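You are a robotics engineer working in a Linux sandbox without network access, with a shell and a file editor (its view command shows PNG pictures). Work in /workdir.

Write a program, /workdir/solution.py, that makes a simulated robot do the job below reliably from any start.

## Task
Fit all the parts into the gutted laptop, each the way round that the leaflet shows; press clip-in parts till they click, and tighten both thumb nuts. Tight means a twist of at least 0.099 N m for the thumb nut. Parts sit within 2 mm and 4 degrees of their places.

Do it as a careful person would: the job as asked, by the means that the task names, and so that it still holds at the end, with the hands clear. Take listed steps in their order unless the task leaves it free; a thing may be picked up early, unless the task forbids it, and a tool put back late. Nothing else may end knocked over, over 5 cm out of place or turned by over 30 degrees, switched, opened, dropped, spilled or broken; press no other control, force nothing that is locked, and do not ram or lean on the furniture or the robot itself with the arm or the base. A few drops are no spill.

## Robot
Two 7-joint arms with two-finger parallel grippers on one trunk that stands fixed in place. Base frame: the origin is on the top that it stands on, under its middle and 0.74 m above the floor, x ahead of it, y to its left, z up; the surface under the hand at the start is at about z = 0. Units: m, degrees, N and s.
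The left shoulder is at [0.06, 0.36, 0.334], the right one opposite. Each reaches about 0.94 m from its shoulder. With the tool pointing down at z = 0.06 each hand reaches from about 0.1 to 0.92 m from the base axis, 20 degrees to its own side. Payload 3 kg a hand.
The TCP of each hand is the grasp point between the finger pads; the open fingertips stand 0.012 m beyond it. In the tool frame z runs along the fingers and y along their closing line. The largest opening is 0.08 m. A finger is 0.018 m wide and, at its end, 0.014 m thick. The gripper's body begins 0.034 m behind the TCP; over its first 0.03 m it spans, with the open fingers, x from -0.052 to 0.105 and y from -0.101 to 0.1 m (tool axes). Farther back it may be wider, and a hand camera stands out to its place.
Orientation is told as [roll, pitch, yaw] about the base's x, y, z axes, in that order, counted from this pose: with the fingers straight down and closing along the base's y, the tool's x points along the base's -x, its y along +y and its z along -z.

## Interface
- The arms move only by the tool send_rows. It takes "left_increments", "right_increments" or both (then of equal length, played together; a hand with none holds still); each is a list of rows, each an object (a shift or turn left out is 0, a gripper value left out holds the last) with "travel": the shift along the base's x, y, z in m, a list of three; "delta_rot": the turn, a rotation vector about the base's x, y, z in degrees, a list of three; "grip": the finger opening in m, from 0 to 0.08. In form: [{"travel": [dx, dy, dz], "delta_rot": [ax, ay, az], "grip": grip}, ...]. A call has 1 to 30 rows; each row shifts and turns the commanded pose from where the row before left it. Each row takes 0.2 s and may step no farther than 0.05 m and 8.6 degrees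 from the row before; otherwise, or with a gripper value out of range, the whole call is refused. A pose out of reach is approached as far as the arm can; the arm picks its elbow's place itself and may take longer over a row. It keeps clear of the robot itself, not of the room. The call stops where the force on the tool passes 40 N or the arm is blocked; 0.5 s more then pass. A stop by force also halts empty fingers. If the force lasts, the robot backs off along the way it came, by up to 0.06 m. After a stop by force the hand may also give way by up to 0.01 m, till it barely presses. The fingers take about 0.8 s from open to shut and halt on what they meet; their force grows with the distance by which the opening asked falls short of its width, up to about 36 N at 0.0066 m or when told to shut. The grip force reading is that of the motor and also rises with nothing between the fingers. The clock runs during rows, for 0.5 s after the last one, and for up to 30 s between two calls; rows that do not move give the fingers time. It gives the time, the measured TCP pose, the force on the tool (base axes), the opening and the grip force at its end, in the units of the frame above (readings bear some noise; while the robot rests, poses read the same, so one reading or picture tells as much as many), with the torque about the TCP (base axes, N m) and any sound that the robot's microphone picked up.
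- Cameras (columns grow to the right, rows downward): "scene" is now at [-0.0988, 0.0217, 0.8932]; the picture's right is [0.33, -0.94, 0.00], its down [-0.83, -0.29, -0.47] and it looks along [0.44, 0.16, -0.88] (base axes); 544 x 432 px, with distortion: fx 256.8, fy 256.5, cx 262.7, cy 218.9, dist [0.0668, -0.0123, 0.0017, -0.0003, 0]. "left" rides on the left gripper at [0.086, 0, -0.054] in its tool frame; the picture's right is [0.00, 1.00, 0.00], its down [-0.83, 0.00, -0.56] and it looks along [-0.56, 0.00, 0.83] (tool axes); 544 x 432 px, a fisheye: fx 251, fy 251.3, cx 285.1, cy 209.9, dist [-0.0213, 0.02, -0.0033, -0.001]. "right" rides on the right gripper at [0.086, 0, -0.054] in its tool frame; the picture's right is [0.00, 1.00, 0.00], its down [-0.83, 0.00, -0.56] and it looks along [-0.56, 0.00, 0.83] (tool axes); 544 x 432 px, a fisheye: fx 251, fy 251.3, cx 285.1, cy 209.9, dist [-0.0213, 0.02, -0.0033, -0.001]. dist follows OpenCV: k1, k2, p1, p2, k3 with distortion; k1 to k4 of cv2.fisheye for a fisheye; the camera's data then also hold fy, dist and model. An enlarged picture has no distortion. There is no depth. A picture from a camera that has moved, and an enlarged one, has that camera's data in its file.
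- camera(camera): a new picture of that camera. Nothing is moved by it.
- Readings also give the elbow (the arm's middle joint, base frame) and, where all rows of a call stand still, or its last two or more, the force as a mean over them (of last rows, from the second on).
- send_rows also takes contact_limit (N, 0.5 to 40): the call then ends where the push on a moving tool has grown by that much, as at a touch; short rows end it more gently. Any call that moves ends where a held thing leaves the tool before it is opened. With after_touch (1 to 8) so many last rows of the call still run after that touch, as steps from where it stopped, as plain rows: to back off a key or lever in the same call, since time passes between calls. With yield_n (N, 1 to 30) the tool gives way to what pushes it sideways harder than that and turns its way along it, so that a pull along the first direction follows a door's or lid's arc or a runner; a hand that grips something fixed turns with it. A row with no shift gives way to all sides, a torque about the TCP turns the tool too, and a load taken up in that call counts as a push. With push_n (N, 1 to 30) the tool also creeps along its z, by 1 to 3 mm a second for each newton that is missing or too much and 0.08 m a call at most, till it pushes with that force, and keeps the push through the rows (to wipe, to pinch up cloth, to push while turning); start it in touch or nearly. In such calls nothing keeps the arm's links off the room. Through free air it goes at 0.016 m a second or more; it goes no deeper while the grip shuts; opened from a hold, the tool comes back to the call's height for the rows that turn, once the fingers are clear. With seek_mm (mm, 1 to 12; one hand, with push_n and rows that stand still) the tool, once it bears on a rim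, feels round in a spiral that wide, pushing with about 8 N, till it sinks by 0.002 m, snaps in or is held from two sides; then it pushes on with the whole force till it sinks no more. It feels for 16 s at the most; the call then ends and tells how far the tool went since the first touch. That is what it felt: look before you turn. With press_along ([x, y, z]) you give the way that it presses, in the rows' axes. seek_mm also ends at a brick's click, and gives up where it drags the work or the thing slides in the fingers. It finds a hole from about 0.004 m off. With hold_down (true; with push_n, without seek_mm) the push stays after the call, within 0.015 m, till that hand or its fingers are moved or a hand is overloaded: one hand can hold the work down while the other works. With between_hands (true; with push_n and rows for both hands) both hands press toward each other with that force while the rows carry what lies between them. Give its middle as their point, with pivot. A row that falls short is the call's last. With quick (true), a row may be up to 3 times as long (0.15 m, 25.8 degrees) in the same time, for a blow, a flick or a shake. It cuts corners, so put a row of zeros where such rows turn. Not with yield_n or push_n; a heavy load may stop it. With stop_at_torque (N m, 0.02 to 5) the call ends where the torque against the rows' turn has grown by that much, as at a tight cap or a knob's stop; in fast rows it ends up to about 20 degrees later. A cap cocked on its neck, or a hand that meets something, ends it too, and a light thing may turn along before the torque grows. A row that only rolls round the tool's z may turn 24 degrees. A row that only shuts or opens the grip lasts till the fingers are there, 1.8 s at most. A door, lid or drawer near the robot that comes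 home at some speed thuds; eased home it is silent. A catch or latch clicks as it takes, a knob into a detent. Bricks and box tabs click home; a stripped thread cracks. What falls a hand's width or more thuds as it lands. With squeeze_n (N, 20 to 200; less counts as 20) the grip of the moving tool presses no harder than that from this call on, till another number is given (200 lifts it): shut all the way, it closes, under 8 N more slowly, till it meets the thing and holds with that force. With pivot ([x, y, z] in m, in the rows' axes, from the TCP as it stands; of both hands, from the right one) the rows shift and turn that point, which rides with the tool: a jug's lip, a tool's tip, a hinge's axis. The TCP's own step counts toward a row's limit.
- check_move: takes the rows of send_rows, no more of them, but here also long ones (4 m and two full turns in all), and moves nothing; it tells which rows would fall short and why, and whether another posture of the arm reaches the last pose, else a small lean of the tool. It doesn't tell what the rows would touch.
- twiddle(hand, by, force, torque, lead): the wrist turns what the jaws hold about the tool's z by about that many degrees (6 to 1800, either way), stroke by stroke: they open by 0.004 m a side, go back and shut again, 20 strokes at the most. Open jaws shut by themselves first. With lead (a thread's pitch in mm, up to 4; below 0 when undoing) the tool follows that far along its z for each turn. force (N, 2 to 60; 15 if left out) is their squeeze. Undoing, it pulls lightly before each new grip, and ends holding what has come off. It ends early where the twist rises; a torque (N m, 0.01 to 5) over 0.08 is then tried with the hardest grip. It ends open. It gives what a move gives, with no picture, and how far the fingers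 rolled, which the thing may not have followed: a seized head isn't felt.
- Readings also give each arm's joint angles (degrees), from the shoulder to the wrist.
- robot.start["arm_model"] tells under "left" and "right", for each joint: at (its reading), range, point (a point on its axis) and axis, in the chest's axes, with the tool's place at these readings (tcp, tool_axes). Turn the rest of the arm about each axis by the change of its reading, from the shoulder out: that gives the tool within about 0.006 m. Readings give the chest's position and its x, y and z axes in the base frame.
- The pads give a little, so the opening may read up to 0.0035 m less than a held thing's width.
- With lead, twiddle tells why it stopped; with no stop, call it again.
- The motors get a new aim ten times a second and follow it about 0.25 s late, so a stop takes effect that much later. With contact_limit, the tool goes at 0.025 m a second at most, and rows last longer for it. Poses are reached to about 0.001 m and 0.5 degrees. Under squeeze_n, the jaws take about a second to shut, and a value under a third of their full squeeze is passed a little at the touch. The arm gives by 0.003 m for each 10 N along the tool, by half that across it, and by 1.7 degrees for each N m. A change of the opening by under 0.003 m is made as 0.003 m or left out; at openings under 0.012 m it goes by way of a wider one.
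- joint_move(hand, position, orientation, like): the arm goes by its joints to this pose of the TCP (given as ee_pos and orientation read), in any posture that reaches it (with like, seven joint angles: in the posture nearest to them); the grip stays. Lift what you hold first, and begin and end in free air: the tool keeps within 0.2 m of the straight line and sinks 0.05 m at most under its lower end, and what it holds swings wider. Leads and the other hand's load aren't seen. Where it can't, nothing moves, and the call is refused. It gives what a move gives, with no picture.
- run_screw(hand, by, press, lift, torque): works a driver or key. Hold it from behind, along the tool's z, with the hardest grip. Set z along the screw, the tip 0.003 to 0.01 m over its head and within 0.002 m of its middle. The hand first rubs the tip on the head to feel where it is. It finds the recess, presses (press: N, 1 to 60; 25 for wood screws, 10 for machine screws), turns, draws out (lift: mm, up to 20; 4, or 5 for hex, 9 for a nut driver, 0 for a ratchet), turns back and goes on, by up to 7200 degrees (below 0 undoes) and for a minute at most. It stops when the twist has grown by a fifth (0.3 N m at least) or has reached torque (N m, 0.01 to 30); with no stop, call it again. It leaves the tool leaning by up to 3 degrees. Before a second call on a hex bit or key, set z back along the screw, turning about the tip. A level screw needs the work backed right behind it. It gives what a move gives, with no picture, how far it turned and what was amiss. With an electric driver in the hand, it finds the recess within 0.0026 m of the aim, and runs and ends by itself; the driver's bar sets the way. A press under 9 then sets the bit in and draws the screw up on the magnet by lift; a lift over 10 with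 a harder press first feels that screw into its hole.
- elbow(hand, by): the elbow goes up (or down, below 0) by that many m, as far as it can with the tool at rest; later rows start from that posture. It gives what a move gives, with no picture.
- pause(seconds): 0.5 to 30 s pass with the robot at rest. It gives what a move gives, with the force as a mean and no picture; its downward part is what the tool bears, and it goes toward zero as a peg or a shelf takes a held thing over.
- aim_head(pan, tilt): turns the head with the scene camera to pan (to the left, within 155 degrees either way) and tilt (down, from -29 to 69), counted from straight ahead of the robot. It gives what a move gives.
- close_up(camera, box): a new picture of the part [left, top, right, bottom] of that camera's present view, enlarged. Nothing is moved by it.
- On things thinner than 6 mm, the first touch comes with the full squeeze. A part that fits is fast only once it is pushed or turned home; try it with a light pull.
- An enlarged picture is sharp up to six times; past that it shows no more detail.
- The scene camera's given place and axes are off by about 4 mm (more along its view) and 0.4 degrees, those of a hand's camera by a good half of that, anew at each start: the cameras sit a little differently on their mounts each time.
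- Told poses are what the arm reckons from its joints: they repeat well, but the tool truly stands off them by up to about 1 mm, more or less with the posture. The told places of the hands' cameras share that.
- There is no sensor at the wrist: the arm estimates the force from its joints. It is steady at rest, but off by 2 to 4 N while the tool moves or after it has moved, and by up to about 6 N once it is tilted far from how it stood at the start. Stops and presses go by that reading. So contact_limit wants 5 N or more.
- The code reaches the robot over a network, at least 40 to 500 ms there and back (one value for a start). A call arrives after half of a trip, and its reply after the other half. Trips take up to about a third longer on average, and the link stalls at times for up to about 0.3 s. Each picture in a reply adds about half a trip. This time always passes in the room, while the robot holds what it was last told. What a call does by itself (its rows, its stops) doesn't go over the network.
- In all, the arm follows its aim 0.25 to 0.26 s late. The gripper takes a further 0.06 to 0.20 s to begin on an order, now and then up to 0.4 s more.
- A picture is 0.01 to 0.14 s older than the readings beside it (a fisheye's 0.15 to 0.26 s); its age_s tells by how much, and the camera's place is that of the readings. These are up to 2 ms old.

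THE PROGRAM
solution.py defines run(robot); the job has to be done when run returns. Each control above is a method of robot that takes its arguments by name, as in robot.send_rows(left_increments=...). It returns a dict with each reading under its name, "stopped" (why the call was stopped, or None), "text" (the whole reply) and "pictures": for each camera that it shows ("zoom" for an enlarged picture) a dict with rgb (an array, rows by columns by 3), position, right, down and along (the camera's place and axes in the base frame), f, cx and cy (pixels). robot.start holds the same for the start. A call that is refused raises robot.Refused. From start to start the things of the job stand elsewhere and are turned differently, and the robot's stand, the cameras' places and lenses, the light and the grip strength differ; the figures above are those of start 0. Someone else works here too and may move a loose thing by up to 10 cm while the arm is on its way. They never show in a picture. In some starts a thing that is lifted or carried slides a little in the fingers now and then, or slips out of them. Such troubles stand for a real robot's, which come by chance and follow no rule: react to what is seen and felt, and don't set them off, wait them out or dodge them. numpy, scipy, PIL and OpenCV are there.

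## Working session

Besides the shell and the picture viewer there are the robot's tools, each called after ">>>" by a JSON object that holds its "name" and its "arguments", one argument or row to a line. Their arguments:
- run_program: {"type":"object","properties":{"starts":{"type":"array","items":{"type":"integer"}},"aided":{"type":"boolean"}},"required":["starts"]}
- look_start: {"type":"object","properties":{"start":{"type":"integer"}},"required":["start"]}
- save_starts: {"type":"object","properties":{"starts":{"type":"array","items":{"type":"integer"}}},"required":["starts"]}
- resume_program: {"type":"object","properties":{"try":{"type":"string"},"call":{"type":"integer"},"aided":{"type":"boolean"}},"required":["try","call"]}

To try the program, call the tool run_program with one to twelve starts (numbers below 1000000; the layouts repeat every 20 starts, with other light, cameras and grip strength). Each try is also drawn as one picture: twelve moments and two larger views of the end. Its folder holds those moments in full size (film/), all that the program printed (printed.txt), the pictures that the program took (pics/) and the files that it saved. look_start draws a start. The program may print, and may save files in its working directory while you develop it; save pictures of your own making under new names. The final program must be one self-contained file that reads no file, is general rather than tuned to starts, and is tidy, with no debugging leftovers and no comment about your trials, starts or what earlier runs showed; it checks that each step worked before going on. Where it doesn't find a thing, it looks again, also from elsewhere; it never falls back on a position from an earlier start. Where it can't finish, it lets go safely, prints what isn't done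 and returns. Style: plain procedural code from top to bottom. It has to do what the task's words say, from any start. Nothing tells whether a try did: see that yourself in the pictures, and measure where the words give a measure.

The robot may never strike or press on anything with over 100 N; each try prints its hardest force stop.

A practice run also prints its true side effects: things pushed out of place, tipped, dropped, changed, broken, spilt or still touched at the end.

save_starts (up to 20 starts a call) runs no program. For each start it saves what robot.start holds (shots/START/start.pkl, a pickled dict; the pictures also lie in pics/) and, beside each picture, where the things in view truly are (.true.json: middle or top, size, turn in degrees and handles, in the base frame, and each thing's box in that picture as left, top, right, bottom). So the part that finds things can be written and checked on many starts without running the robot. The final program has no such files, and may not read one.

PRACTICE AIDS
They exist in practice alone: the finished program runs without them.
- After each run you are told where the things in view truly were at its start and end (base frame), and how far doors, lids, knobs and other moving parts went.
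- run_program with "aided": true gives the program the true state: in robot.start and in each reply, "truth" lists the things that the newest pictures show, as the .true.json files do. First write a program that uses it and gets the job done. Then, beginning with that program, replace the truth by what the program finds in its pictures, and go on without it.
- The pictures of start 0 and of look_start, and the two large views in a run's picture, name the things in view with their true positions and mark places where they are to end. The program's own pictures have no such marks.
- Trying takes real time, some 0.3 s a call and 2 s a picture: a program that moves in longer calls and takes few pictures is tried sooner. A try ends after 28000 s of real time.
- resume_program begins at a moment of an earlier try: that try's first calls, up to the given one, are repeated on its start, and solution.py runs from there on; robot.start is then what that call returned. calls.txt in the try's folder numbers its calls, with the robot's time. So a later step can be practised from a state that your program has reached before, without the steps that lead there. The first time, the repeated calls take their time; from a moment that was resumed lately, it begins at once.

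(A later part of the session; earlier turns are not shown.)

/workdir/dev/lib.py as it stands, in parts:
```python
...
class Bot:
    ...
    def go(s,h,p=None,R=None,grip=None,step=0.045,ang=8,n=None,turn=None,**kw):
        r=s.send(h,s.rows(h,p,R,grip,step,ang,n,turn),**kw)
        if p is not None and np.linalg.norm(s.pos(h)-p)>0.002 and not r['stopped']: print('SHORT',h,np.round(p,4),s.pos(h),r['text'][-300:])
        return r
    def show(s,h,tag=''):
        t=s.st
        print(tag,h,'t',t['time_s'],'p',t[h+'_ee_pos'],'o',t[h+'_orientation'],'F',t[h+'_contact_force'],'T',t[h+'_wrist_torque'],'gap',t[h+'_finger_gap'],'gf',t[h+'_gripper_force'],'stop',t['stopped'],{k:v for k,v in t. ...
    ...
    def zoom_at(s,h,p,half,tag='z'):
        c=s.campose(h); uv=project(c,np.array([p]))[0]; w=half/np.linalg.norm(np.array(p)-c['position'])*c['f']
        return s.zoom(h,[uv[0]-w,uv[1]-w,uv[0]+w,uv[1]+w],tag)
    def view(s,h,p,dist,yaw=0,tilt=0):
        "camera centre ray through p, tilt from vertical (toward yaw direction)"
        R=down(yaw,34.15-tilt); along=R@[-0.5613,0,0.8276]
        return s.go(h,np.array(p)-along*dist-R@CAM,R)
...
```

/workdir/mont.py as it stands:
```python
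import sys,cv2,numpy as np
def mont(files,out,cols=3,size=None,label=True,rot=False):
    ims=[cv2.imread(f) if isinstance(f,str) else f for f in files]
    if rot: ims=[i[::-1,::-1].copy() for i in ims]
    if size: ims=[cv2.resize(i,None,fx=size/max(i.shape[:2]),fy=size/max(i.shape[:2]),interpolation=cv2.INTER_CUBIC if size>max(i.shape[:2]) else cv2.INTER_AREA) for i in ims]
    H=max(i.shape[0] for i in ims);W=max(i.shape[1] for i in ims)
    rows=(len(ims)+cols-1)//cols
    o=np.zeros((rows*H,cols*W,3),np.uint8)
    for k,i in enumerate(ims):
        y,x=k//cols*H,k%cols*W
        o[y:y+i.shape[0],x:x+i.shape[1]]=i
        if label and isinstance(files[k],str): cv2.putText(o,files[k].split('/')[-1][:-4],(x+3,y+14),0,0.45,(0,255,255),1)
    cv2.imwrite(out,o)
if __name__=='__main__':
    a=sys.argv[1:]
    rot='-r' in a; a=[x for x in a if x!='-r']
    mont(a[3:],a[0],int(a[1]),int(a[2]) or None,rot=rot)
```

View /workdir/pics/a.png

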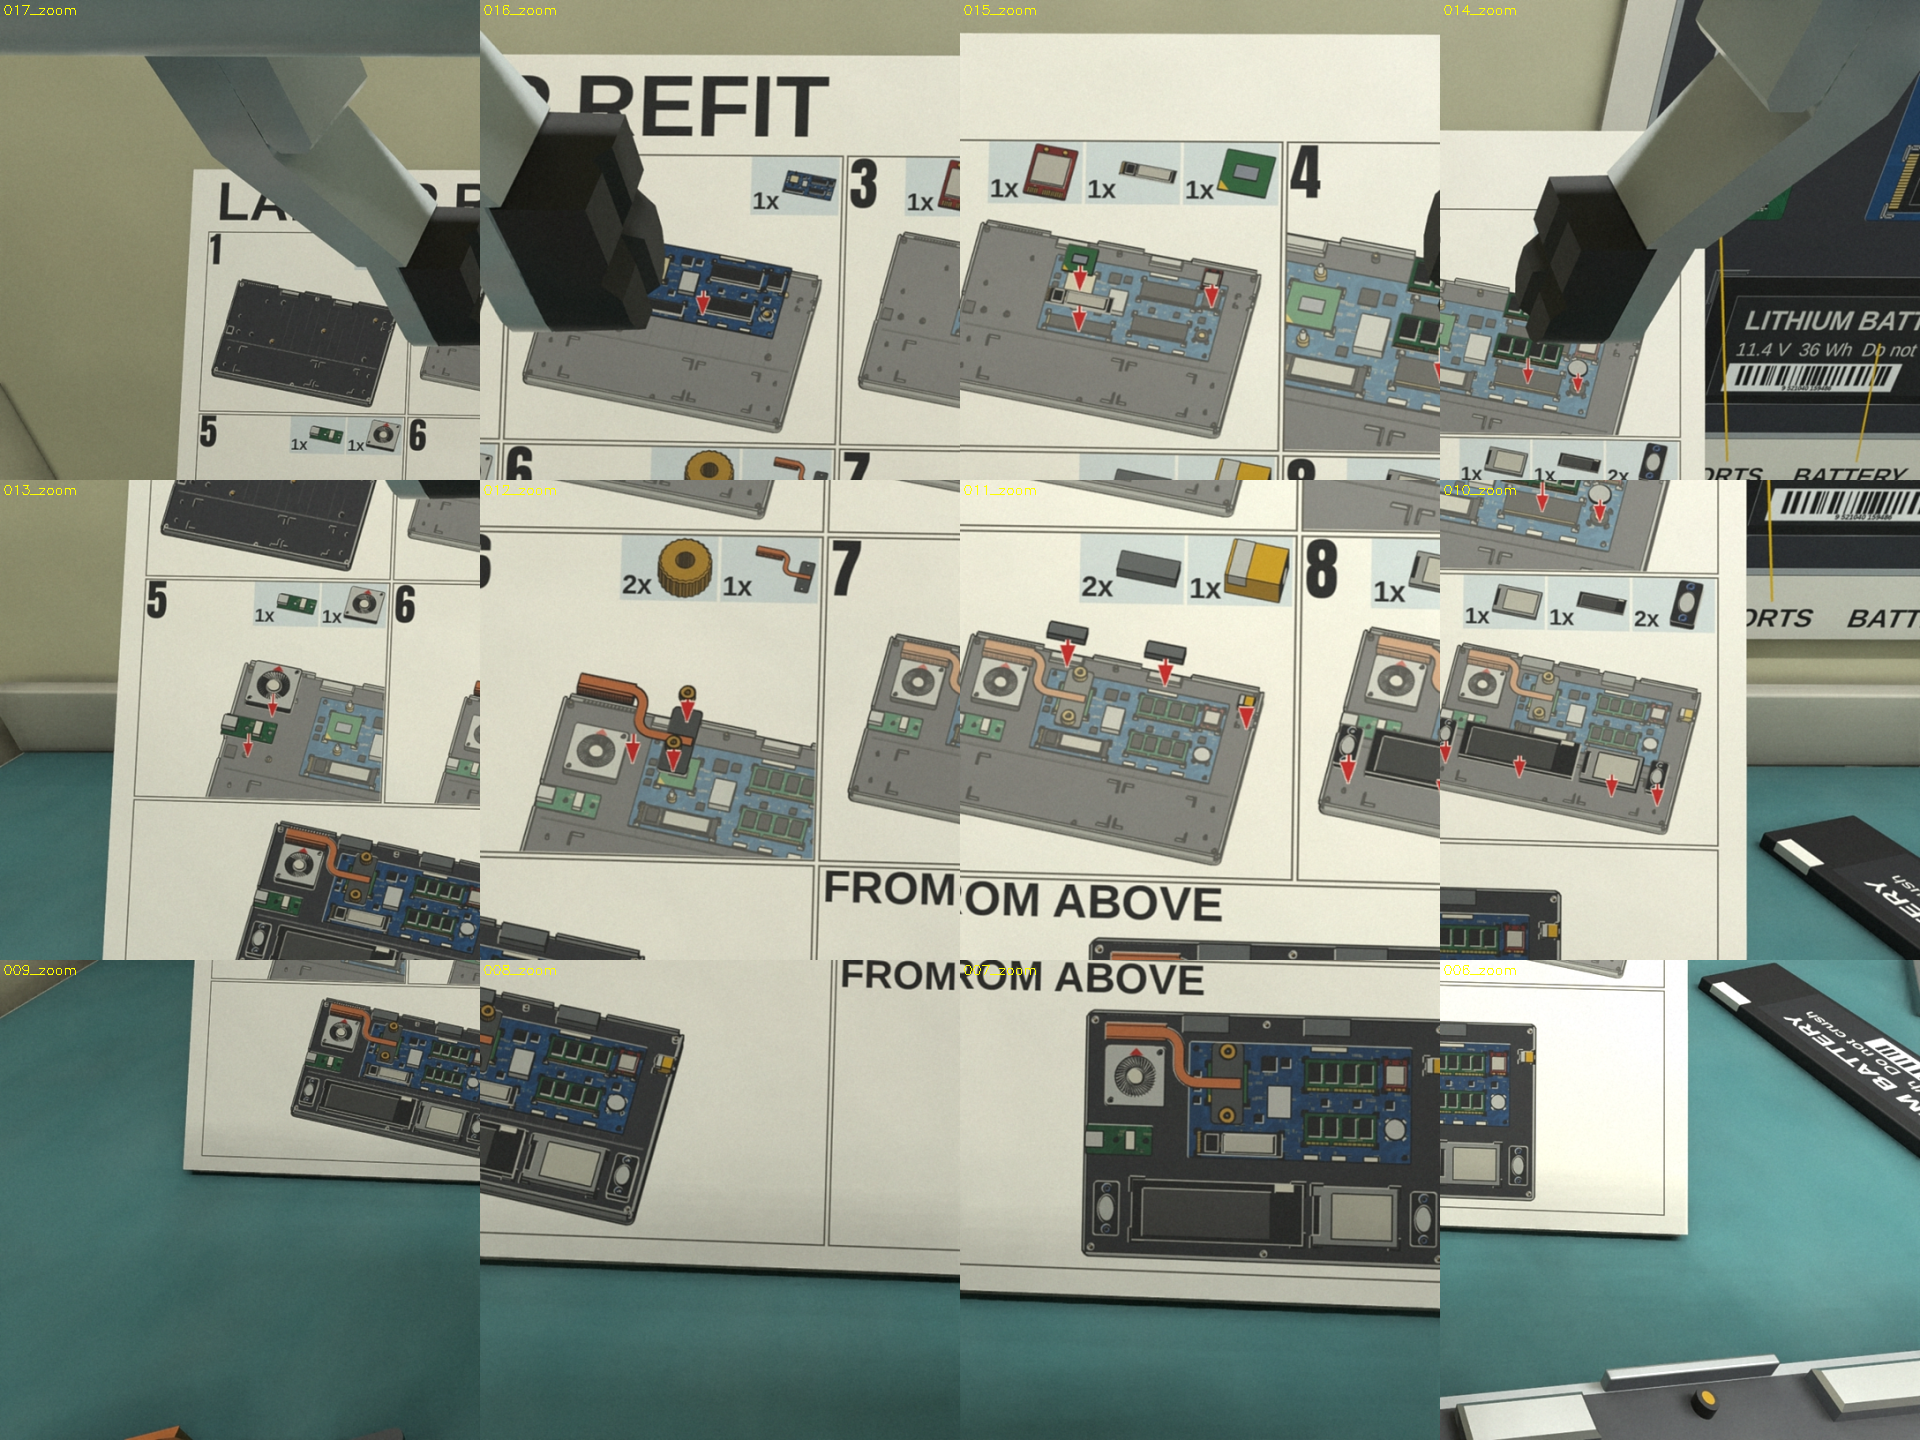

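```bash
cd /workdir; python3 -c "
import json,glob
for s in range(20):
    th={}
    for c in ['scene','left','right']:
        d=json.load(open(f'shots/{s}/pics/000_{c}.true.json'))
        for t in d['things']:
            th[(t['name'],tuple(t['centre']))]=t
    print(s,' | '.join('%s %s %d t%s %s'%(t['name'][-6:],t['centre'][:2],t['yaw'],t['tilt'],t['foot_top_z'] if t['name']=='main board' else '') for k,t in sorted(th.items()) if t['name'] in ('main board','gutted laptop','cooling fan','heat sink','processor') or 'batt' in t['name'] or 'disk' in t['name']))
"
cat > solution.py <<'EOF'
import sys; sys.path.insert(0,'/workdir/dev')
from lib import *
def run(robot):
    b=Bot(robot)
    b.go('right',[0.42,-0.3,0.33])
    b.go('left',[0.40,0.42,0.30])
    def look(h,p,dist,half,tag,yaw=0,tilt=0):
        b.view(h,p,dist,yaw,tilt); b.show(h,tag)
        b.zoom_at(h,p,half,tag)
    look('left',[0.338,0.308,0.005],0.3,0.17,'lap',tilt=10)
    for dx in (-0.06,0.06):
        for dy in (-0.11,0,0.11):
            b.zoom_at('left',[0.338+dx,0.308+dy,0.005],0.07,'lap')
    look('left',[0.376,0.605,0.01],0.25,0.075,'sink',tilt=5)
    look('left',[0.371,0.789,0.01],0.25,0.045,'fan',tilt=5)
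    look('left',[0.189,0.72,0.02],0.27,0.12,'board',yaw=26,tilt=0)
    for s in (-1,0,1):
        b.zoom_at('left',[0.189-0.438*s*0.07,0.72+0.899*s*0.07,0.02],0.06,'board')
    look('left',[0.189,0.72,0.02],0.25,0.12,'board',yaw=26,tilt=55)
    for s in (-1,0,1):
        b.zoom_at('left',[0.189-0.438*s*0.07,0.72+0.899*s*0.07,0.02],0.05,'board')
EOF
```

```text
0 ng fan [0.371, 0.789] -166 t0  | laptop [0.338, 0.308] -85 t0  | t sink [0.376, 0.605] -77 t0  |  board [0.189, 0.72] 116 t0 [0.01, 0.027] | cessor [0.27, -0.03] -93 t0 
1 ng fan [0.319, 0.701] -114 t0  | laptop [0.296, 0.153] -93 t0  | t sink [0.379, 0.459] -79 t0  |  board [0.177, 0.535] -169 t0 [0.01, 0.027] | cessor [0.145, -0.186] -66 t0 
2 laptop [0.315, 0.211] -88 t0  | t sink [0.417, 0.508] -125 t0  |  board [0.353, 0.708] 1 t4 [0.0, 0.034] | cessor [0.247, -0.118] -91 t0 
3 ng fan [0.395, 0.715] -86 t0  | laptop [0.313, 0.307] -84 t0  | t sink [0.399, 0.591] -76 t0  |  board [0.37, 0.798] -62 t3 [0.0, 0.03] | cessor [0.252, -0.027] -89 t0 
4 ng fan [0.569, 0.655] 179 t0  | laptop [0.311, 0.165] -94 t0  | t sink [0.41, 0.435] -90 t0  |  board [0.307, 0.627] -21 t5 [0.0, 0.027] | cessor [0.234, -0.148] -94 t0 
5 ng fan [0.449, 0.771] 24 t0  | laptop [0.359, 0.304] -89 t0  | t sink [0.411, 0.62] -107 t0  |  board [0.268, 0.786] -8 t0 [0.0, 0.017] | cessor [0.251, -0.015] -93 t0 
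6 ng fan [0.4, 0.6] -94 t0  | laptop [0.331, 0.196] -90 t0  | t sink [0.413, 0.459] -99 t0  |  board [0.375, 0.692] 93 t3 [0.0, 0.03] | cessor [0.266, -0.12] -94 t0 
7 ng fan [0.445, 0.82] 88 t0  | laptop [0.331, 0.413] -91 t0  | t sink [0.432, 0.68] -84 t0  |  board [0.082, 0.645] -97 t0 [0.0, 0.017] | cessor [0.249, 0.088] -90 t0 
8 laptop [0.295, 0.211] -89 t0  | t sink [0.372, 0.48] -80 t0  | cessor [0.207, -0.132] -91 t0  | d disk [0.445, -0.276] 87 t0 
9 ng fan [0.227, 0.99] -127 t0  | laptop [0.318, 0.51] -89 t0  | t sink [0.41, 0.814] -100 t0  |  board [0.148, 0.834] -16 t4 [0.0, 0.033] | cessor [0.228, 0.169] -95 t0 
10 ng fan [0.345, 0.482] -81 t0  | laptop [0.289, 0.047] -90 t0  | t sink [0.351, 0.315] -81 t0  |  board [0.291, 0.545] -40 t4 [0.0, 0.031] | cessor [0.204, -0.274] -88 t0 
11 ng fan [0.449, 0.794] 94 t0  | laptop [0.335, 0.31] -90 t0  | t sink [0.423, 0.573] -83 t0  |  board [0.202, 0.652] 3 t0 [0.01, 0.027] | cessor [0.247, -0.039] -87 t0 
12 ng fan [0.407, 0.461] -86 t0  | laptop [0.346, 0.073] -92 t0  | t sink [0.405, 0.342] -90 t0  |  board [0.367, 0.551] -81 t3 [0.0, 0.029] | cessor [0.244, -0.274] -91 t0 
13 ng fan [0.348, 0.776] 142 t0  | laptop [0.285, 0.26] -90 t0  | t sink [0.354, 0.567] -100 t0  |  board [0.124, 0.599] 142 t4 [0.0, 0.033] | cessor [0.245, -0.059] -86 t0 
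14 ng fan [0.427, 0.819] 167 t0  | laptop [0.324, 0.324] -89 t0  | t sink [0.431, 0.594] -105 t0  |  board [0.234, 0.754] 76 t8 [0.0, 0.036] | cessor [0.249, -0.012] -90 t0 
15 ng fan [0.378, 0.694] 7 t0  | laptop [0.282, 0.206] -91 t0  | t sink [0.331, 0.481] -95 t0  |  board [0.275, 0.706] 146 t3 [0.0, 0.029] | cessor [0.147, -0.118] -92 t0 
16 ng fan [0.392, 0.67] -107 t0  | laptop [0.281, 0.275] -90 t0  | t sink [0.375, 0.536] -98 t0  | cessor [0.23, -0.036] -91 t0 
17 ng fan [0.403, 0.876] 6 t0  | laptop [0.325, 0.42] -90 t0  | t sink [0.438, 0.689] -106 t0  |  board [0.207, 0.735] -158 t0 [0.01, 0.027] | cessor [0.249, 0.088] -90 t0 
18 ng fan [0.355, 0.683] -144 t0  | laptop [0.285, 0.26] -90 t0  | t sink [0.357, 0.537] -95 t0  |  board [0.263, 0.683] 176 t0 [0.01, 0.027] | cessor [0.201, -0.054] -89 t0 
19 ng fan [0.379, 0.709] -85 t0  | laptop [0.317, 0.313] -87 t0  | t sink [0.41, 0.585] -90 t0  |  board [0.369, 0.779] -81 t4 [0.0, 0.031] | cessor [0.249, -0.012] -90 t0 
```

>>> {"name": "run_program", "arguments": {
  "starts": [0],
  "aided": true
}}

```text
start 0: the program ran to its end; ended at 22 s after 24 calls; force stops 0; side effects: none; picture: runs/006_start0/film.png
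truly, at the start (base frame, m): gutted laptop middle [0.338, 0.308, 0.009], turned -85.0 degrees; main board middle [0.189, 0.72, 0.018], turned 116.0 degrees; heat sink middle [0.376, 0.605, 0.009], turned -77.0 degrees; cooling fan middle [0.371, 0.789, 0.005], turned -166.0 degrees; port board middle [0.431, -0.2, 0.005], turned 54.0 degrees; laptop speaker middle [0.427, -0.115, 0.005], turned -104.0 degrees; laptop speaker middle [0.459, -0.012, 0.005], turned -17.0 degrees; processor middle [0.27, -0.03, 0.015], turned -93.0 degrees; ram module middle [0.267, 0.044, 0.016], turned -93.0 degrees; ram module middle [0.329, 0.041, 0.016], turned -93.0 degrees; solid state stick middle [0.327, -0.057, 0.016], turned -93.0 degrees; wifi card middle [0.267, -0.09, 0.016], turned -93.0 degrees; coin cell middle [0.319, -0.129, 0.016], turned -93.0 degrees; thumb nut middle [0.195, -0.165, 0.005], turned 28.0 degrees; charging jack middle [0.451, 0.104, 0.006], turned 8.0 degrees; hinge cover middle [0.127, 0.151, 0.005], turned -150.0 degrees
truly, at the end (base frame, m): gutted laptop middle [0.338, 0.308, 0.009], turned -85.0 degrees; main board middle [0.189, 0.72, 0.018], turned 116.0 degrees; heat sink middle [0.376, 0.605, 0.009], turned -77.0 degrees; cooling fan middle [0.371, 0.789, 0.005], turned -166.0 degrees; port board middle [0.431, -0.2, 0.005], turned 54.0 degrees; laptop speaker middle [0.427, -0.115, 0.005], turned -104.0 degrees; laptop speaker middle [0.459, -0.012, 0.005], turned -17.0 degrees; processor middle [0.27, -0.03, 0.015], turned -93.0 degrees; ram module middle [0.267, 0.044, 0.016], turned -93.0 degrees; ram module middle [0.329, 0.041, 0.016], turned -93.0 degrees; solid state stick middle [0.327, -0.057, 0.016], turned -93.0 degrees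; wifi card middle [0.267, -0.09, 0.016], turned -93.0 degrees; coin cell middle [0.319, -0.129, 0.016], turned -93.0 degrees; thumb nut middle [0.195, -0.165, 0.005], turned 28.0 degrees; thumb nut middle [0.185, -0.056, 0.005], turned -23.0 degrees; charging jack middle [0.451, 0.104, 0.006], turned 8.0 degrees
lap left t 5.7 p [0.3417, 0.3077, 0.2162] o [0.3, 24.3, 0.2] F [3.0, 0.1, -0.1] T [0.12, 0.3, 0.07] gap 0.08 gf 0.1 stop None {}
sink left t 10.3 p [0.4025, 0.606, 0.1696] o [-0.8, 29.4, -0.1] F [1.7, 0.5, 0.2] T [0.13, -0.09, 0.04] gap 0.08 gf 0.0 stop None {}
fan left t 12.4 p [0.3988, 0.789, 0.1708] o [0.3, 28.8, -0.2] F [2.2, 0.1, -0.4] T [0.27, -0.01, 0.05] gap 0.08 gf 0.0 stop None {}
board left t 14.5 p [0.226, 0.7368, 0.1962] o [0.4, 34.3, 26.3] F [2.2, 3.3, 1.3] T [0.04, -0.08, -0.12] gap 0.08 gf 0.1 stop None {}
board left t 20.1 p [0.0943, 0.6743, 0.1436] o [0.0, -20.9, 25.6] F [-1.0, 0.2, -1.2] T [0.05, 0.0, 0.22] gap 0.08 gf 0.2 stop None {}
```

```bash
cd /workdir; f=($(ls runs/006_start0/pics/*zoom.png)); python3 mont.py -r pics/a.png 3 600 ${f[6]} ${f[5]} ${f[4]} ${f[3]} ${f[2]} ${f[1]} ${f[0]} ${f[7]} ${f[8]};  python3 mont.py -r pics/b.png 4 500 ${f[9]} ${f[12]} ${f[11]} ${f[10]} ${f[13]} ${f[16]} ${f[15]} ${f[14]}
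```

```text
(no output)
```

View /workdir/pics/a.png

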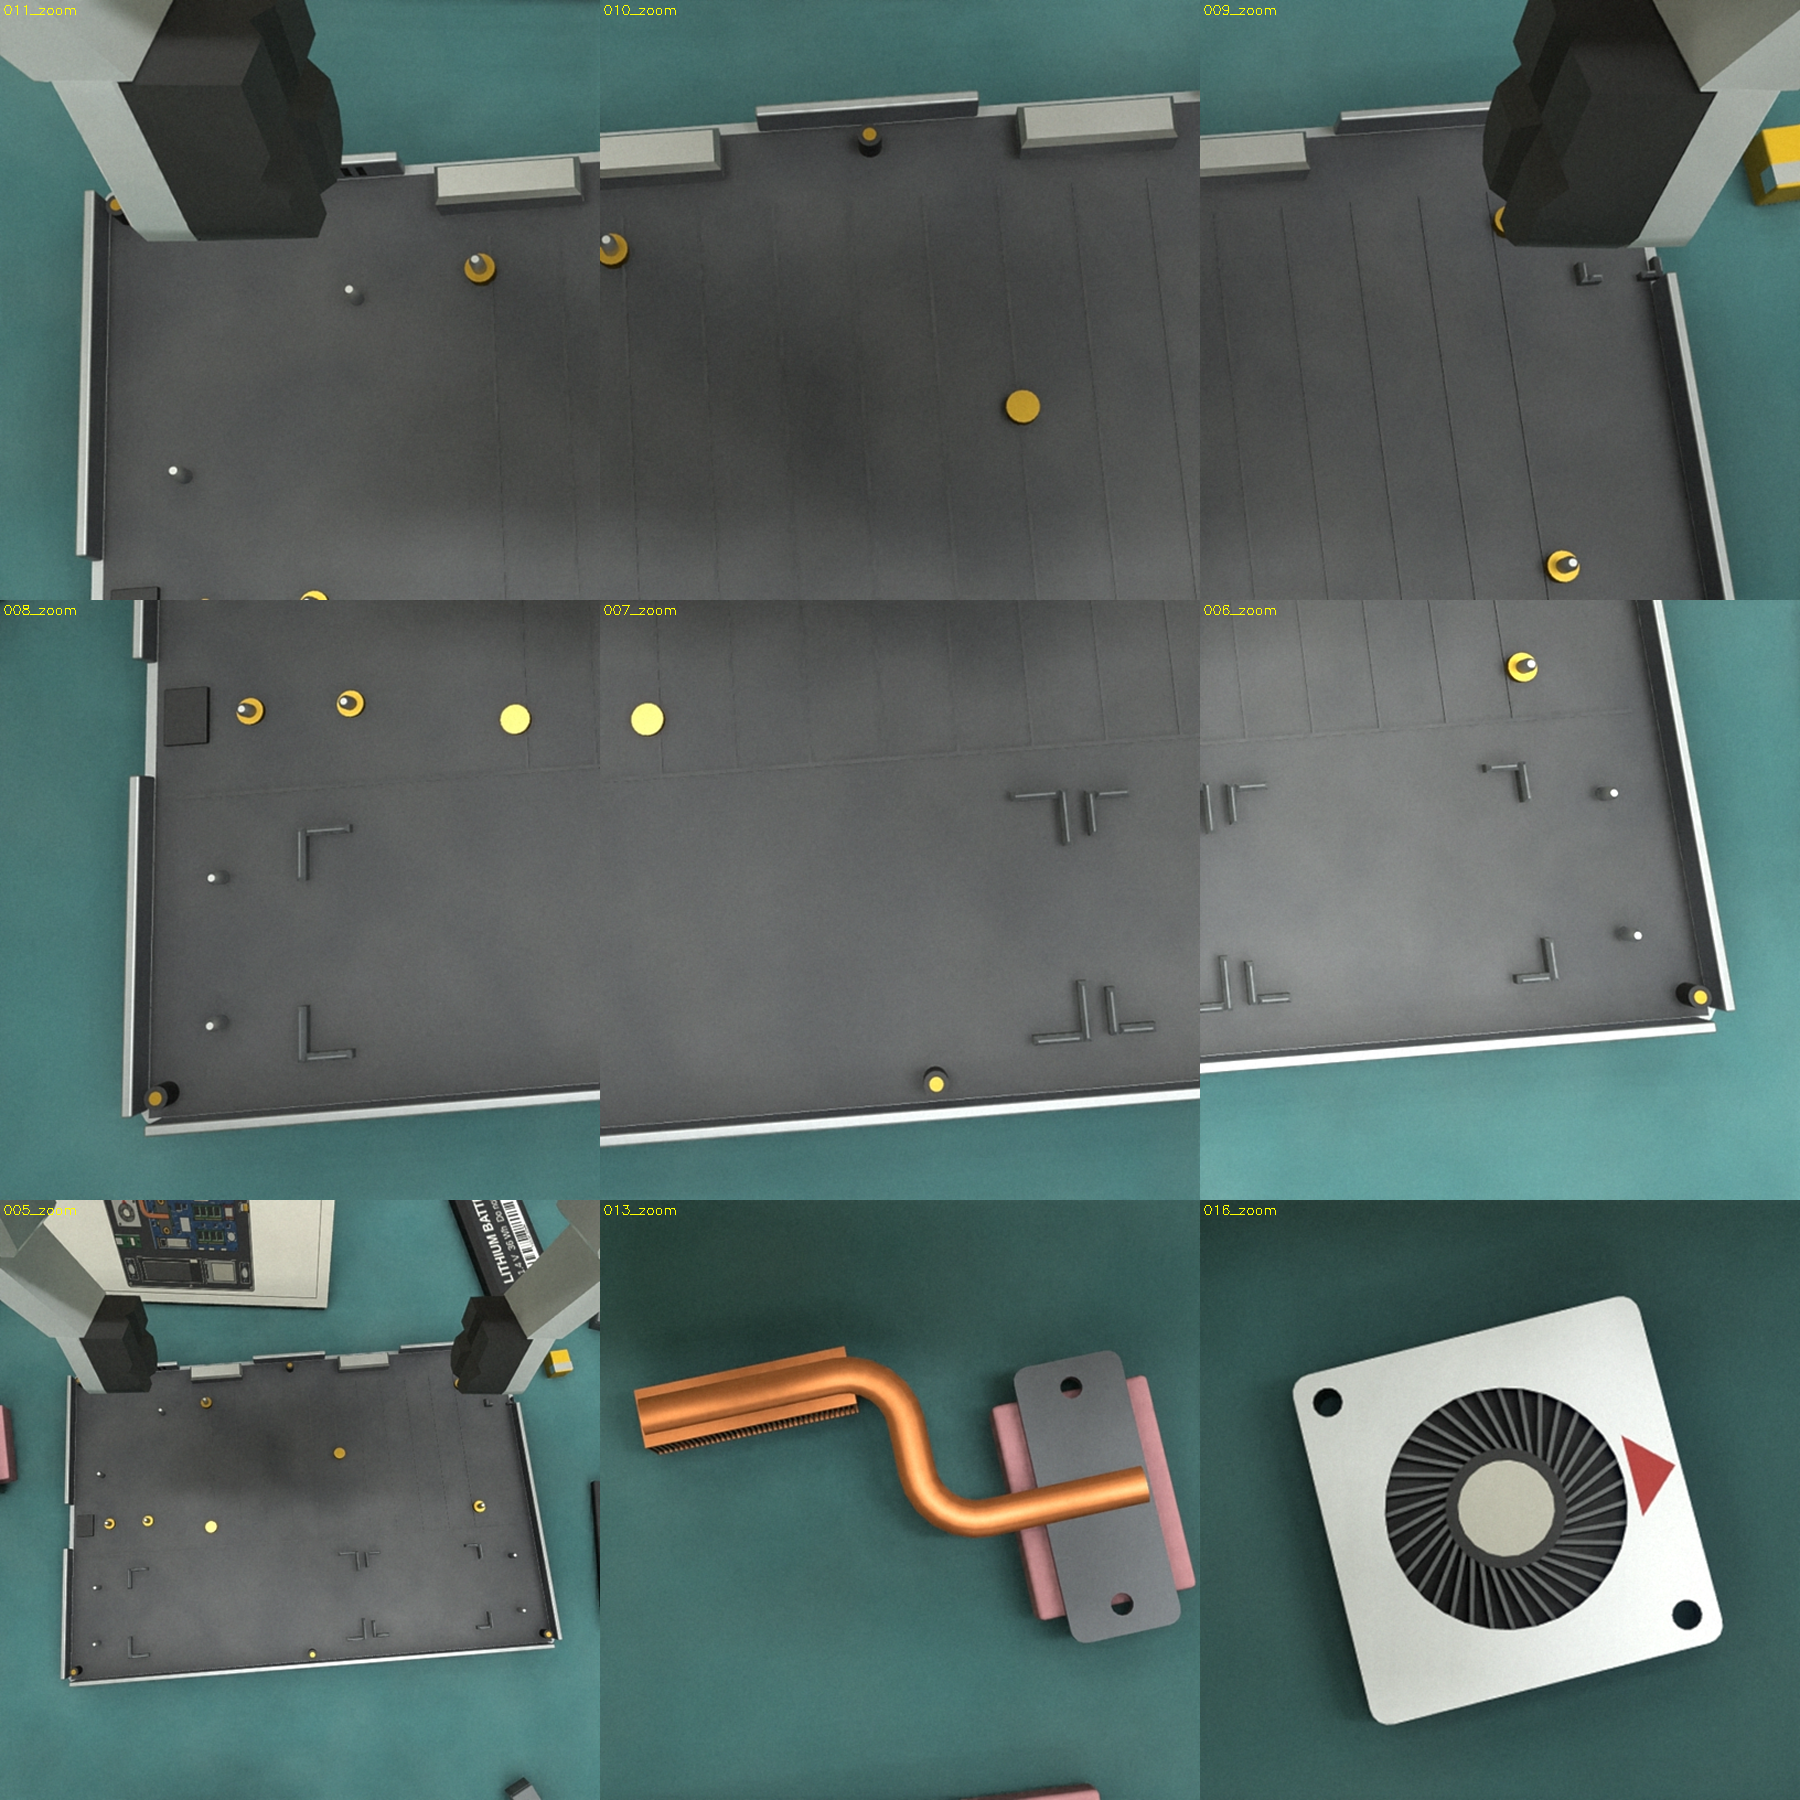

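View /workdir/pics/b.png

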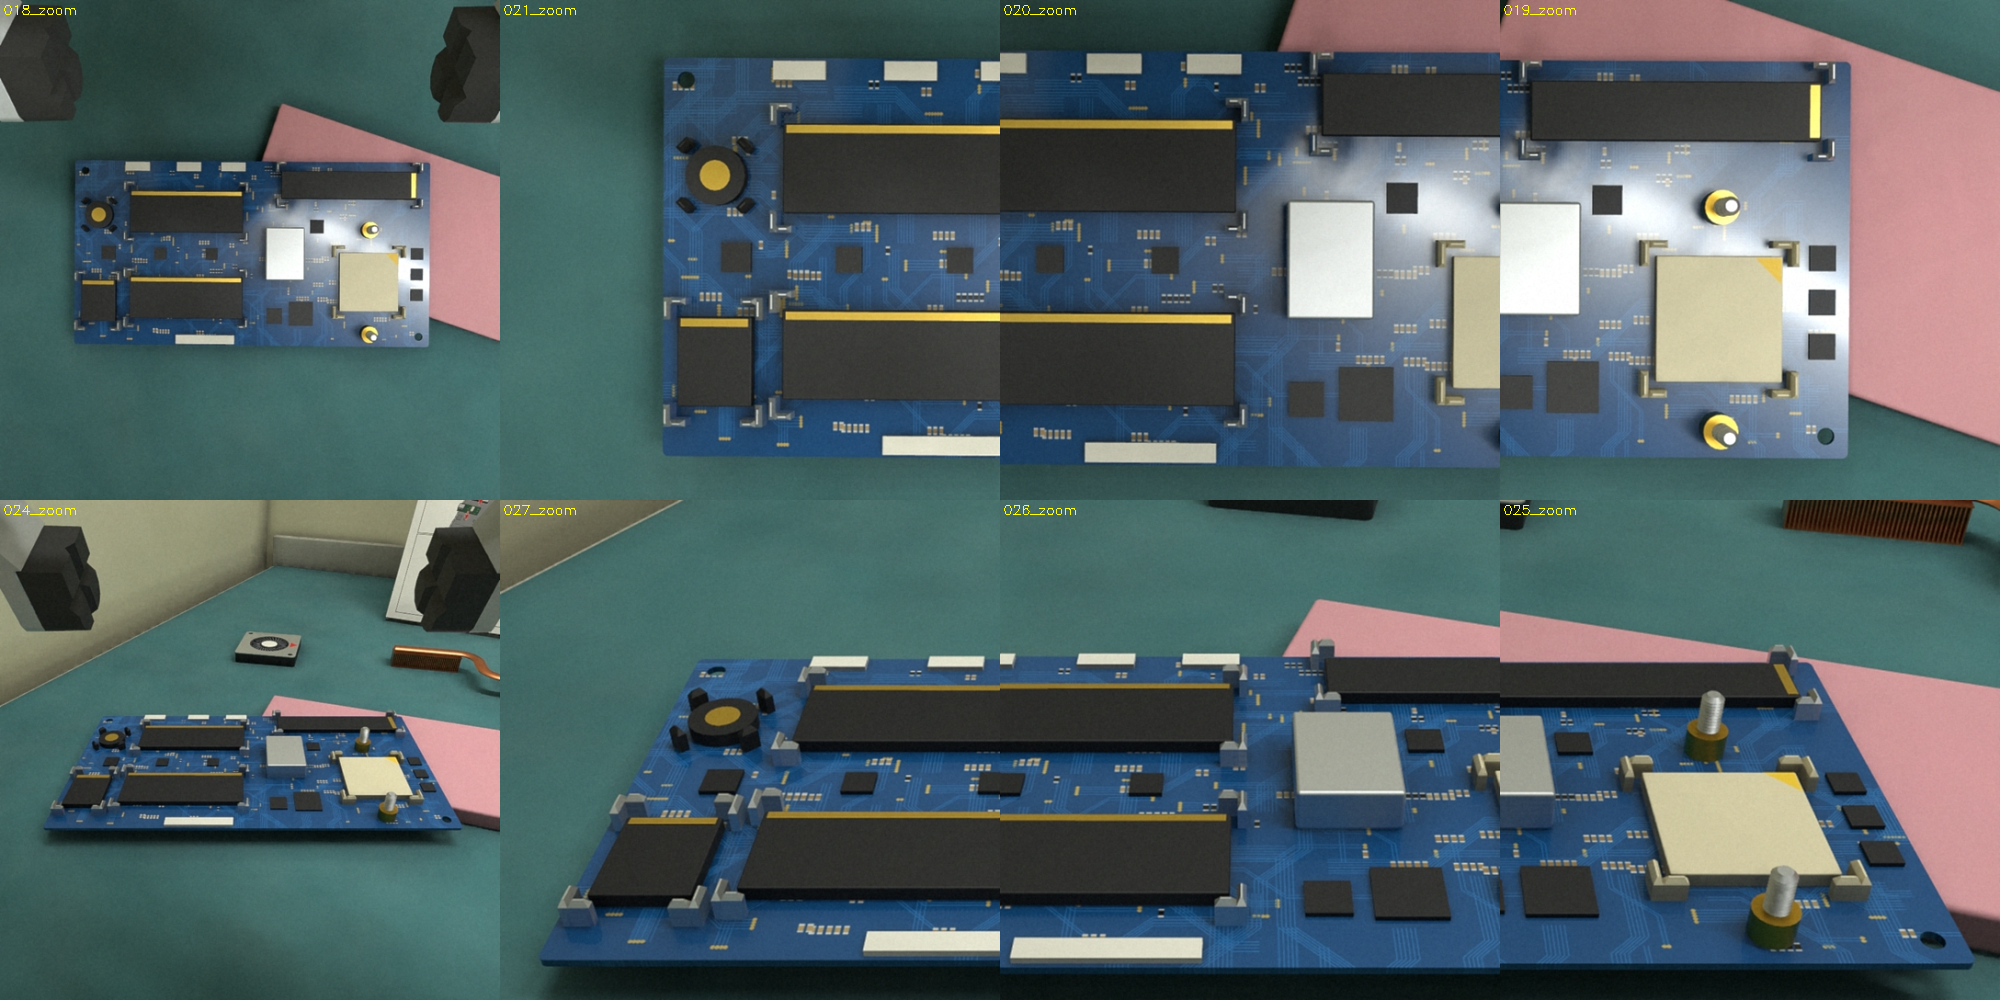

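```bash
cd /workdir; cat > solution.py <<'EOF'
import sys; sys.path.insert(0,'/workdir/dev')
from lib import *
def run(robot):
    b=Bot(robot)
    b.go('left',[0.40,0.55,0.33])
    h='right'
    def look(p,dist,half,tag,yaw=0,tilt=0):
        b.view(h,p,dist,yaw,tilt); b.show(h,tag)
        return b.zoom_at(h,p,half,tag)
    d=look([0.55,0.05,0.0],0.36,0.25,'wide',tilt=10)
    for t in d['truth']: print(t)
    for tilt in (5,55):
        D=0.21 if tilt<10 else 0.19
        look([0.30,-0.04,0.015],D+0.03,0.12,'tray',yaw=0,tilt=tilt)
        for p,hf in (([0.329,0.041],0.045),([0.327,-0.057],0.05),([0.27,-0.03],0.035),([0.267,-0.09],0.03),([0.319,-0.129],0.03)):
            b.zoom_at(h,p+[0.016],hf,'tray')
        look([0.431,-0.2,0.005],D,0.04,'port',tilt=tilt)
        b.zoom_at(h,[0.427,-0.115,0.005],0.035,'spk')
        look([0.451,0.104,0.005],D,0.025,'jack',tilt=tilt)
EOF
```

```text
(no output)
```

>>> {"name": "run_program", "arguments": {
  "starts": [0],
  "aided": true
}}

```text
start 0: the program ran to its end; ended at 27 s after 27 calls; force stops 0; side effects: none; picture: runs/007_start0/film.png
truly, at the start (base frame, m): gutted laptop middle [0.338, 0.308, 0.009], turned -85.0 degrees; main board middle [0.189, 0.72, 0.018], turned 116.0 degrees; heat sink middle [0.376, 0.605, 0.009], turned -77.0 degrees; cooling fan middle [0.371, 0.789, 0.005], turned -166.0 degrees; port board middle [0.431, -0.2, 0.005], turned 54.0 degrees; laptop speaker middle [0.427, -0.115, 0.005], turned -104.0 degrees; laptop speaker middle [0.459, -0.012, 0.005], turned -17.0 degrees; processor middle [0.27, -0.03, 0.015], turned -93.0 degrees; ram module middle [0.267, 0.044, 0.016], turned -93.0 degrees; ram module middle [0.329, 0.041, 0.016], turned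 -93.0 degrees; solid state stick middle [0.327, -0.057, 0.016], turned -93.0 degrees; wifi card middle [0.267, -0.09, 0.016], turned -93.0 degrees; coin cell middle [0.319, -0.129, 0.016], turned -93.0 degrees; thumb nut middle [0.195, -0.165, 0.005], turned 28.0 degrees; charging jack middle [0.451, 0.104, 0.006], turned 8.0 degrees; hinge cover middle [0.127, 0.151, 0.005], turned -150.0 degrees
truly, at the end (base frame, m): gutted laptop middle [0.338, 0.308, 0.009], turned -85.0 degrees; main board middle [0.189, 0.72, 0.018], turned 116.0 degrees; heat sink middle [0.376, 0.605, 0.009], turned -77.0 degrees; cooling fan middle [0.371, 0.789, 0.005], turned -166.0 degrees; port board middle [0.431, -0.2, 0.005], turned 54.0 degrees; laptop speaker middle [0.427, -0.115, 0.005], turned -104.0 degrees; laptop speaker middle [0.459, -0.012, 0.005], turned -17.0 degrees; processor middle [0.27, -0.03, 0.015], turned -93.0 degrees; ram module middle [0.267, 0.044, 0.016], turned -93.0 degrees; ram module middle [0.329, 0.041, 0.016], turned -93.0 degrees; solid state stick middle [0.327, -0.057, 0.016], turned -93.0 degrees; wifi card middle [0.267, -0.09, 0.016], turned -93.0 degrees; charging jack middle [0.451, 0.104, 0.006], turned 8.0 degrees; hinge cover middle [0.127, 0.151, 0.005], turned -150.0 degrees; hinge cover middle [0.505, 0.058, 0.005], turned -15.0 degrees; slim hard disk middle [0.645, 0.036, 0.004], turned 143.0 degrees
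ard', 'centre': [0.431, -0.2, 0.005], 'size': [0.063, 0.028, 0.009], 'yaw': 54.0, 'tilt': 0, 'foot_top_z': [0.0, 0.01]}
{'name': 'laptop speaker', 'centre': [0.427, -0.115, 0.005], 'size': [0.024, 0.05, 0.009], 'yaw': -104.0, 'tilt': 0, 'foot_top_z': [0.0, 0.009]}
{'name': 'laptop speaker', 'centre': [0.459, -0.012, 0.005], 'size': [0.024, 0.05, 0.009], 'yaw': -17.0, 'tilt': 0, 'foot_top_z': [0.0, 0.009]}
{'name': 'processor', 'centre': [0.27, -0.03, 0.015], 'size': [0.038, 0.038, 0.003], 'yaw': -93.0, 'tilt': 0, 'foot_top_z': [0.014, 0.017]}
{'name': 'ram module', 'centre': [0.267, 0.044, 0.016], 'size': [0.068, 0.03, 0.003], 'yaw': -93.0, 'tilt': 0, 'foot_top_z': [0.014, 0.017]}
{'name': 'ram module', 'centre': [0.329, 0.041, 0.016], 'size': [0.068, 0.03, 0.003], 'yaw': -93.0, 'tilt': 0, 'foot_top_z': [0.014, 0.017]}
{'name': 'solid state stick', 'centre': [0.327, -0.057, 0.016], 'size': [0.08, 0.022, 0.003], 'yaw': -93.0, 'tilt': 0, 'foot_top_z': [0.014, 0.017]}
{'name': 'wifi card', 'centre': [0.267, -0.09, 0.016], 'size': [0.022, 0.03, 0.003], 'yaw': -93.0, 'tilt': 0, 'foot_top_z': [0.014, 0.017]}
{'name': 'coin cell', 'centre': [0.319, -0.129, 0.016], 'size': [0.02, 0.02, 0.003], 'yaw': -93.0, 'tilt': 0, 'foot_top_z': [0.014, 0.017]}
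{'name': 'thumb nut', 'centre': [0.195, -0.165, 0.005], 'size': [0.016, 0.016, 0.009], 'yaw': 28.0, 'tilt': 0, 'foot_top_z': [0.0, 0.009]}
{'name': 'charging jack', 'centre': [0.451, 0.104, 0.006], 'size': [0.018, 0.014, 0.011], 'yaw': 8.0, 'tilt': 0, 'foot_top_z': [0.0, 0.011]}
{'name': 'hinge cover', 'centre': [0.127, 0.151, 0.005], 'size': [0.044, 0.016, 0.011], 'yaw': -150.0, 'tilt': 0, 'foot_top_z': [0.0, 0.011]}
tray right t 6.5 p [0.3289, -0.0397, 0.1648] o [0.4, 28.9, -0.1] F [-0.5, -0.6, -1.0] T [0.08, 0.0, 0.04] gap 0.08 gf 0.0 stop None {}
port right t 10.4 p [0.4618, -0.2008, 0.1257] o [0.0, 29.4, 0.0] F [-1.3, -0.9, 0.3] T [-0.16, -0.03, 0.04] gap 0.08 gf 0.1 stop None {}
jack right t 13.3 p [0.4817, 0.1044, 0.1243] o [-0.3, 29.4, 0.2] F [-0.7, -2.1, 0.8] T [0.02, -0.11, 0.06] gap 0.08 gf 0.0 stop None {}
tray right t 16.7 p [0.2197, -0.0399, 0.1223] o [0.2, -21.1, 0.2] F [-0.3, -0.8, -2.0] T [0.0, -0.12, 0.03] gap 0.08 gf 0.1 stop None {}
port right t 23.9 p [0.3745, -0.1998, 0.094] o [0.1, -20.9, -0.2] F [0.0, 0.8, -1.6] T [-0.07, 0.08, 0.05] gap 0.08 gf 0.0 stop None {}
jack right t 26.9 p [0.3939, 0.1036, 0.0936] o [-0.2, -20.8, -0.2] F [0.5, -0.9, -0.9] T [0.22, 0.13, 0.08] gap 0.08 gf 0.1 stop None {}
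```

```bash
cd /workdir; head -c 1500 runs/007_start0/printed.txt; f=($(ls runs/007_start0/pics/*zoom.png)); python3 mont.py -r pics/a.png 5 400 ${f[@]}
```

```text
wide right t 4.0 p [0.5429, 0.0502, 0.2703] o [-0.3, 24.1, -0.1] F [0.3, -1.1, -0.9] T [-0.02, -0.09, 0.02] gap 0.08 gf 0.1 stop None {}
{'name': 'gutted laptop', 'centre': [0.338, 0.308, 0.009], 'size': [0.34, 0.23, 0.018], 'yaw': -85.0, 'tilt': 0, 'foot_top_z': [0.0, 0.019]}
{'name': 'main board', 'centre': [0.189, 0.72, 0.018], 'size': [0.208, 0.108, 0.017], 'yaw': 116.0, 'tilt': 0, 'foot_top_z': [0.01, 0.027]}
{'name': 'heat sink', 'centre': [0.376, 0.605, 0.009], 'size': [0.131, 0.092, 0.017], 'yaw': -77.0, 'tilt': 0, 'foot_top_z': [0.0, 0.017]}
{'name': 'cooling fan', 'centre': [0.371, 0.789, 0.005], 'size': [0.056, 0.056, 0.01], 'yaw': -166.0, 'tilt': 0, 'foot_top_z': [0.0, 0.01]}
{'name': 'port board', 'centre': [0.431, -0.2, 0.005], 'size': [0.063, 0.028, 0.009], 'yaw': 54.0, 'tilt': 0, 'foot_top_z': [0.0, 0.01]}
{'name': 'laptop speaker', 'centre': [0.427, -0.115, 0.005], 'size': [0.024, 0.05, 0.009], 'yaw': -104.0, 'tilt': 0, 'foot_top_z': [0.0, 0.009]}
{'name': 'laptop speaker', 'centre': [0.459, -0.012, 0.005], 'size': [0.024, 0.05, 0.009], 'yaw': -17.0, 'tilt': 0, 'foot_top_z': [0.0, 0.009]}
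{'name': 'processor', 'centre': [0.27, -0.03, 0.015], 'size': [0.038, 0.038, 0.003], 'yaw': -93.0, 'tilt': 0, 'foot_top_z': [0.014, 0.017]}
{'name': 'ram module', 'centre': [0.267, 0.044, 0.016], 'size': [0.068, 0.03, 0.003], 'yaw': -93.0, 'tilt': 0, 'foot_top_z': [0.014, 0.017]}
{'name': 'ram module', 'centre': [0.329, 0.041, 0.016], 'size': [0.068, 0.03, 0.003], 'yaw': -93
```

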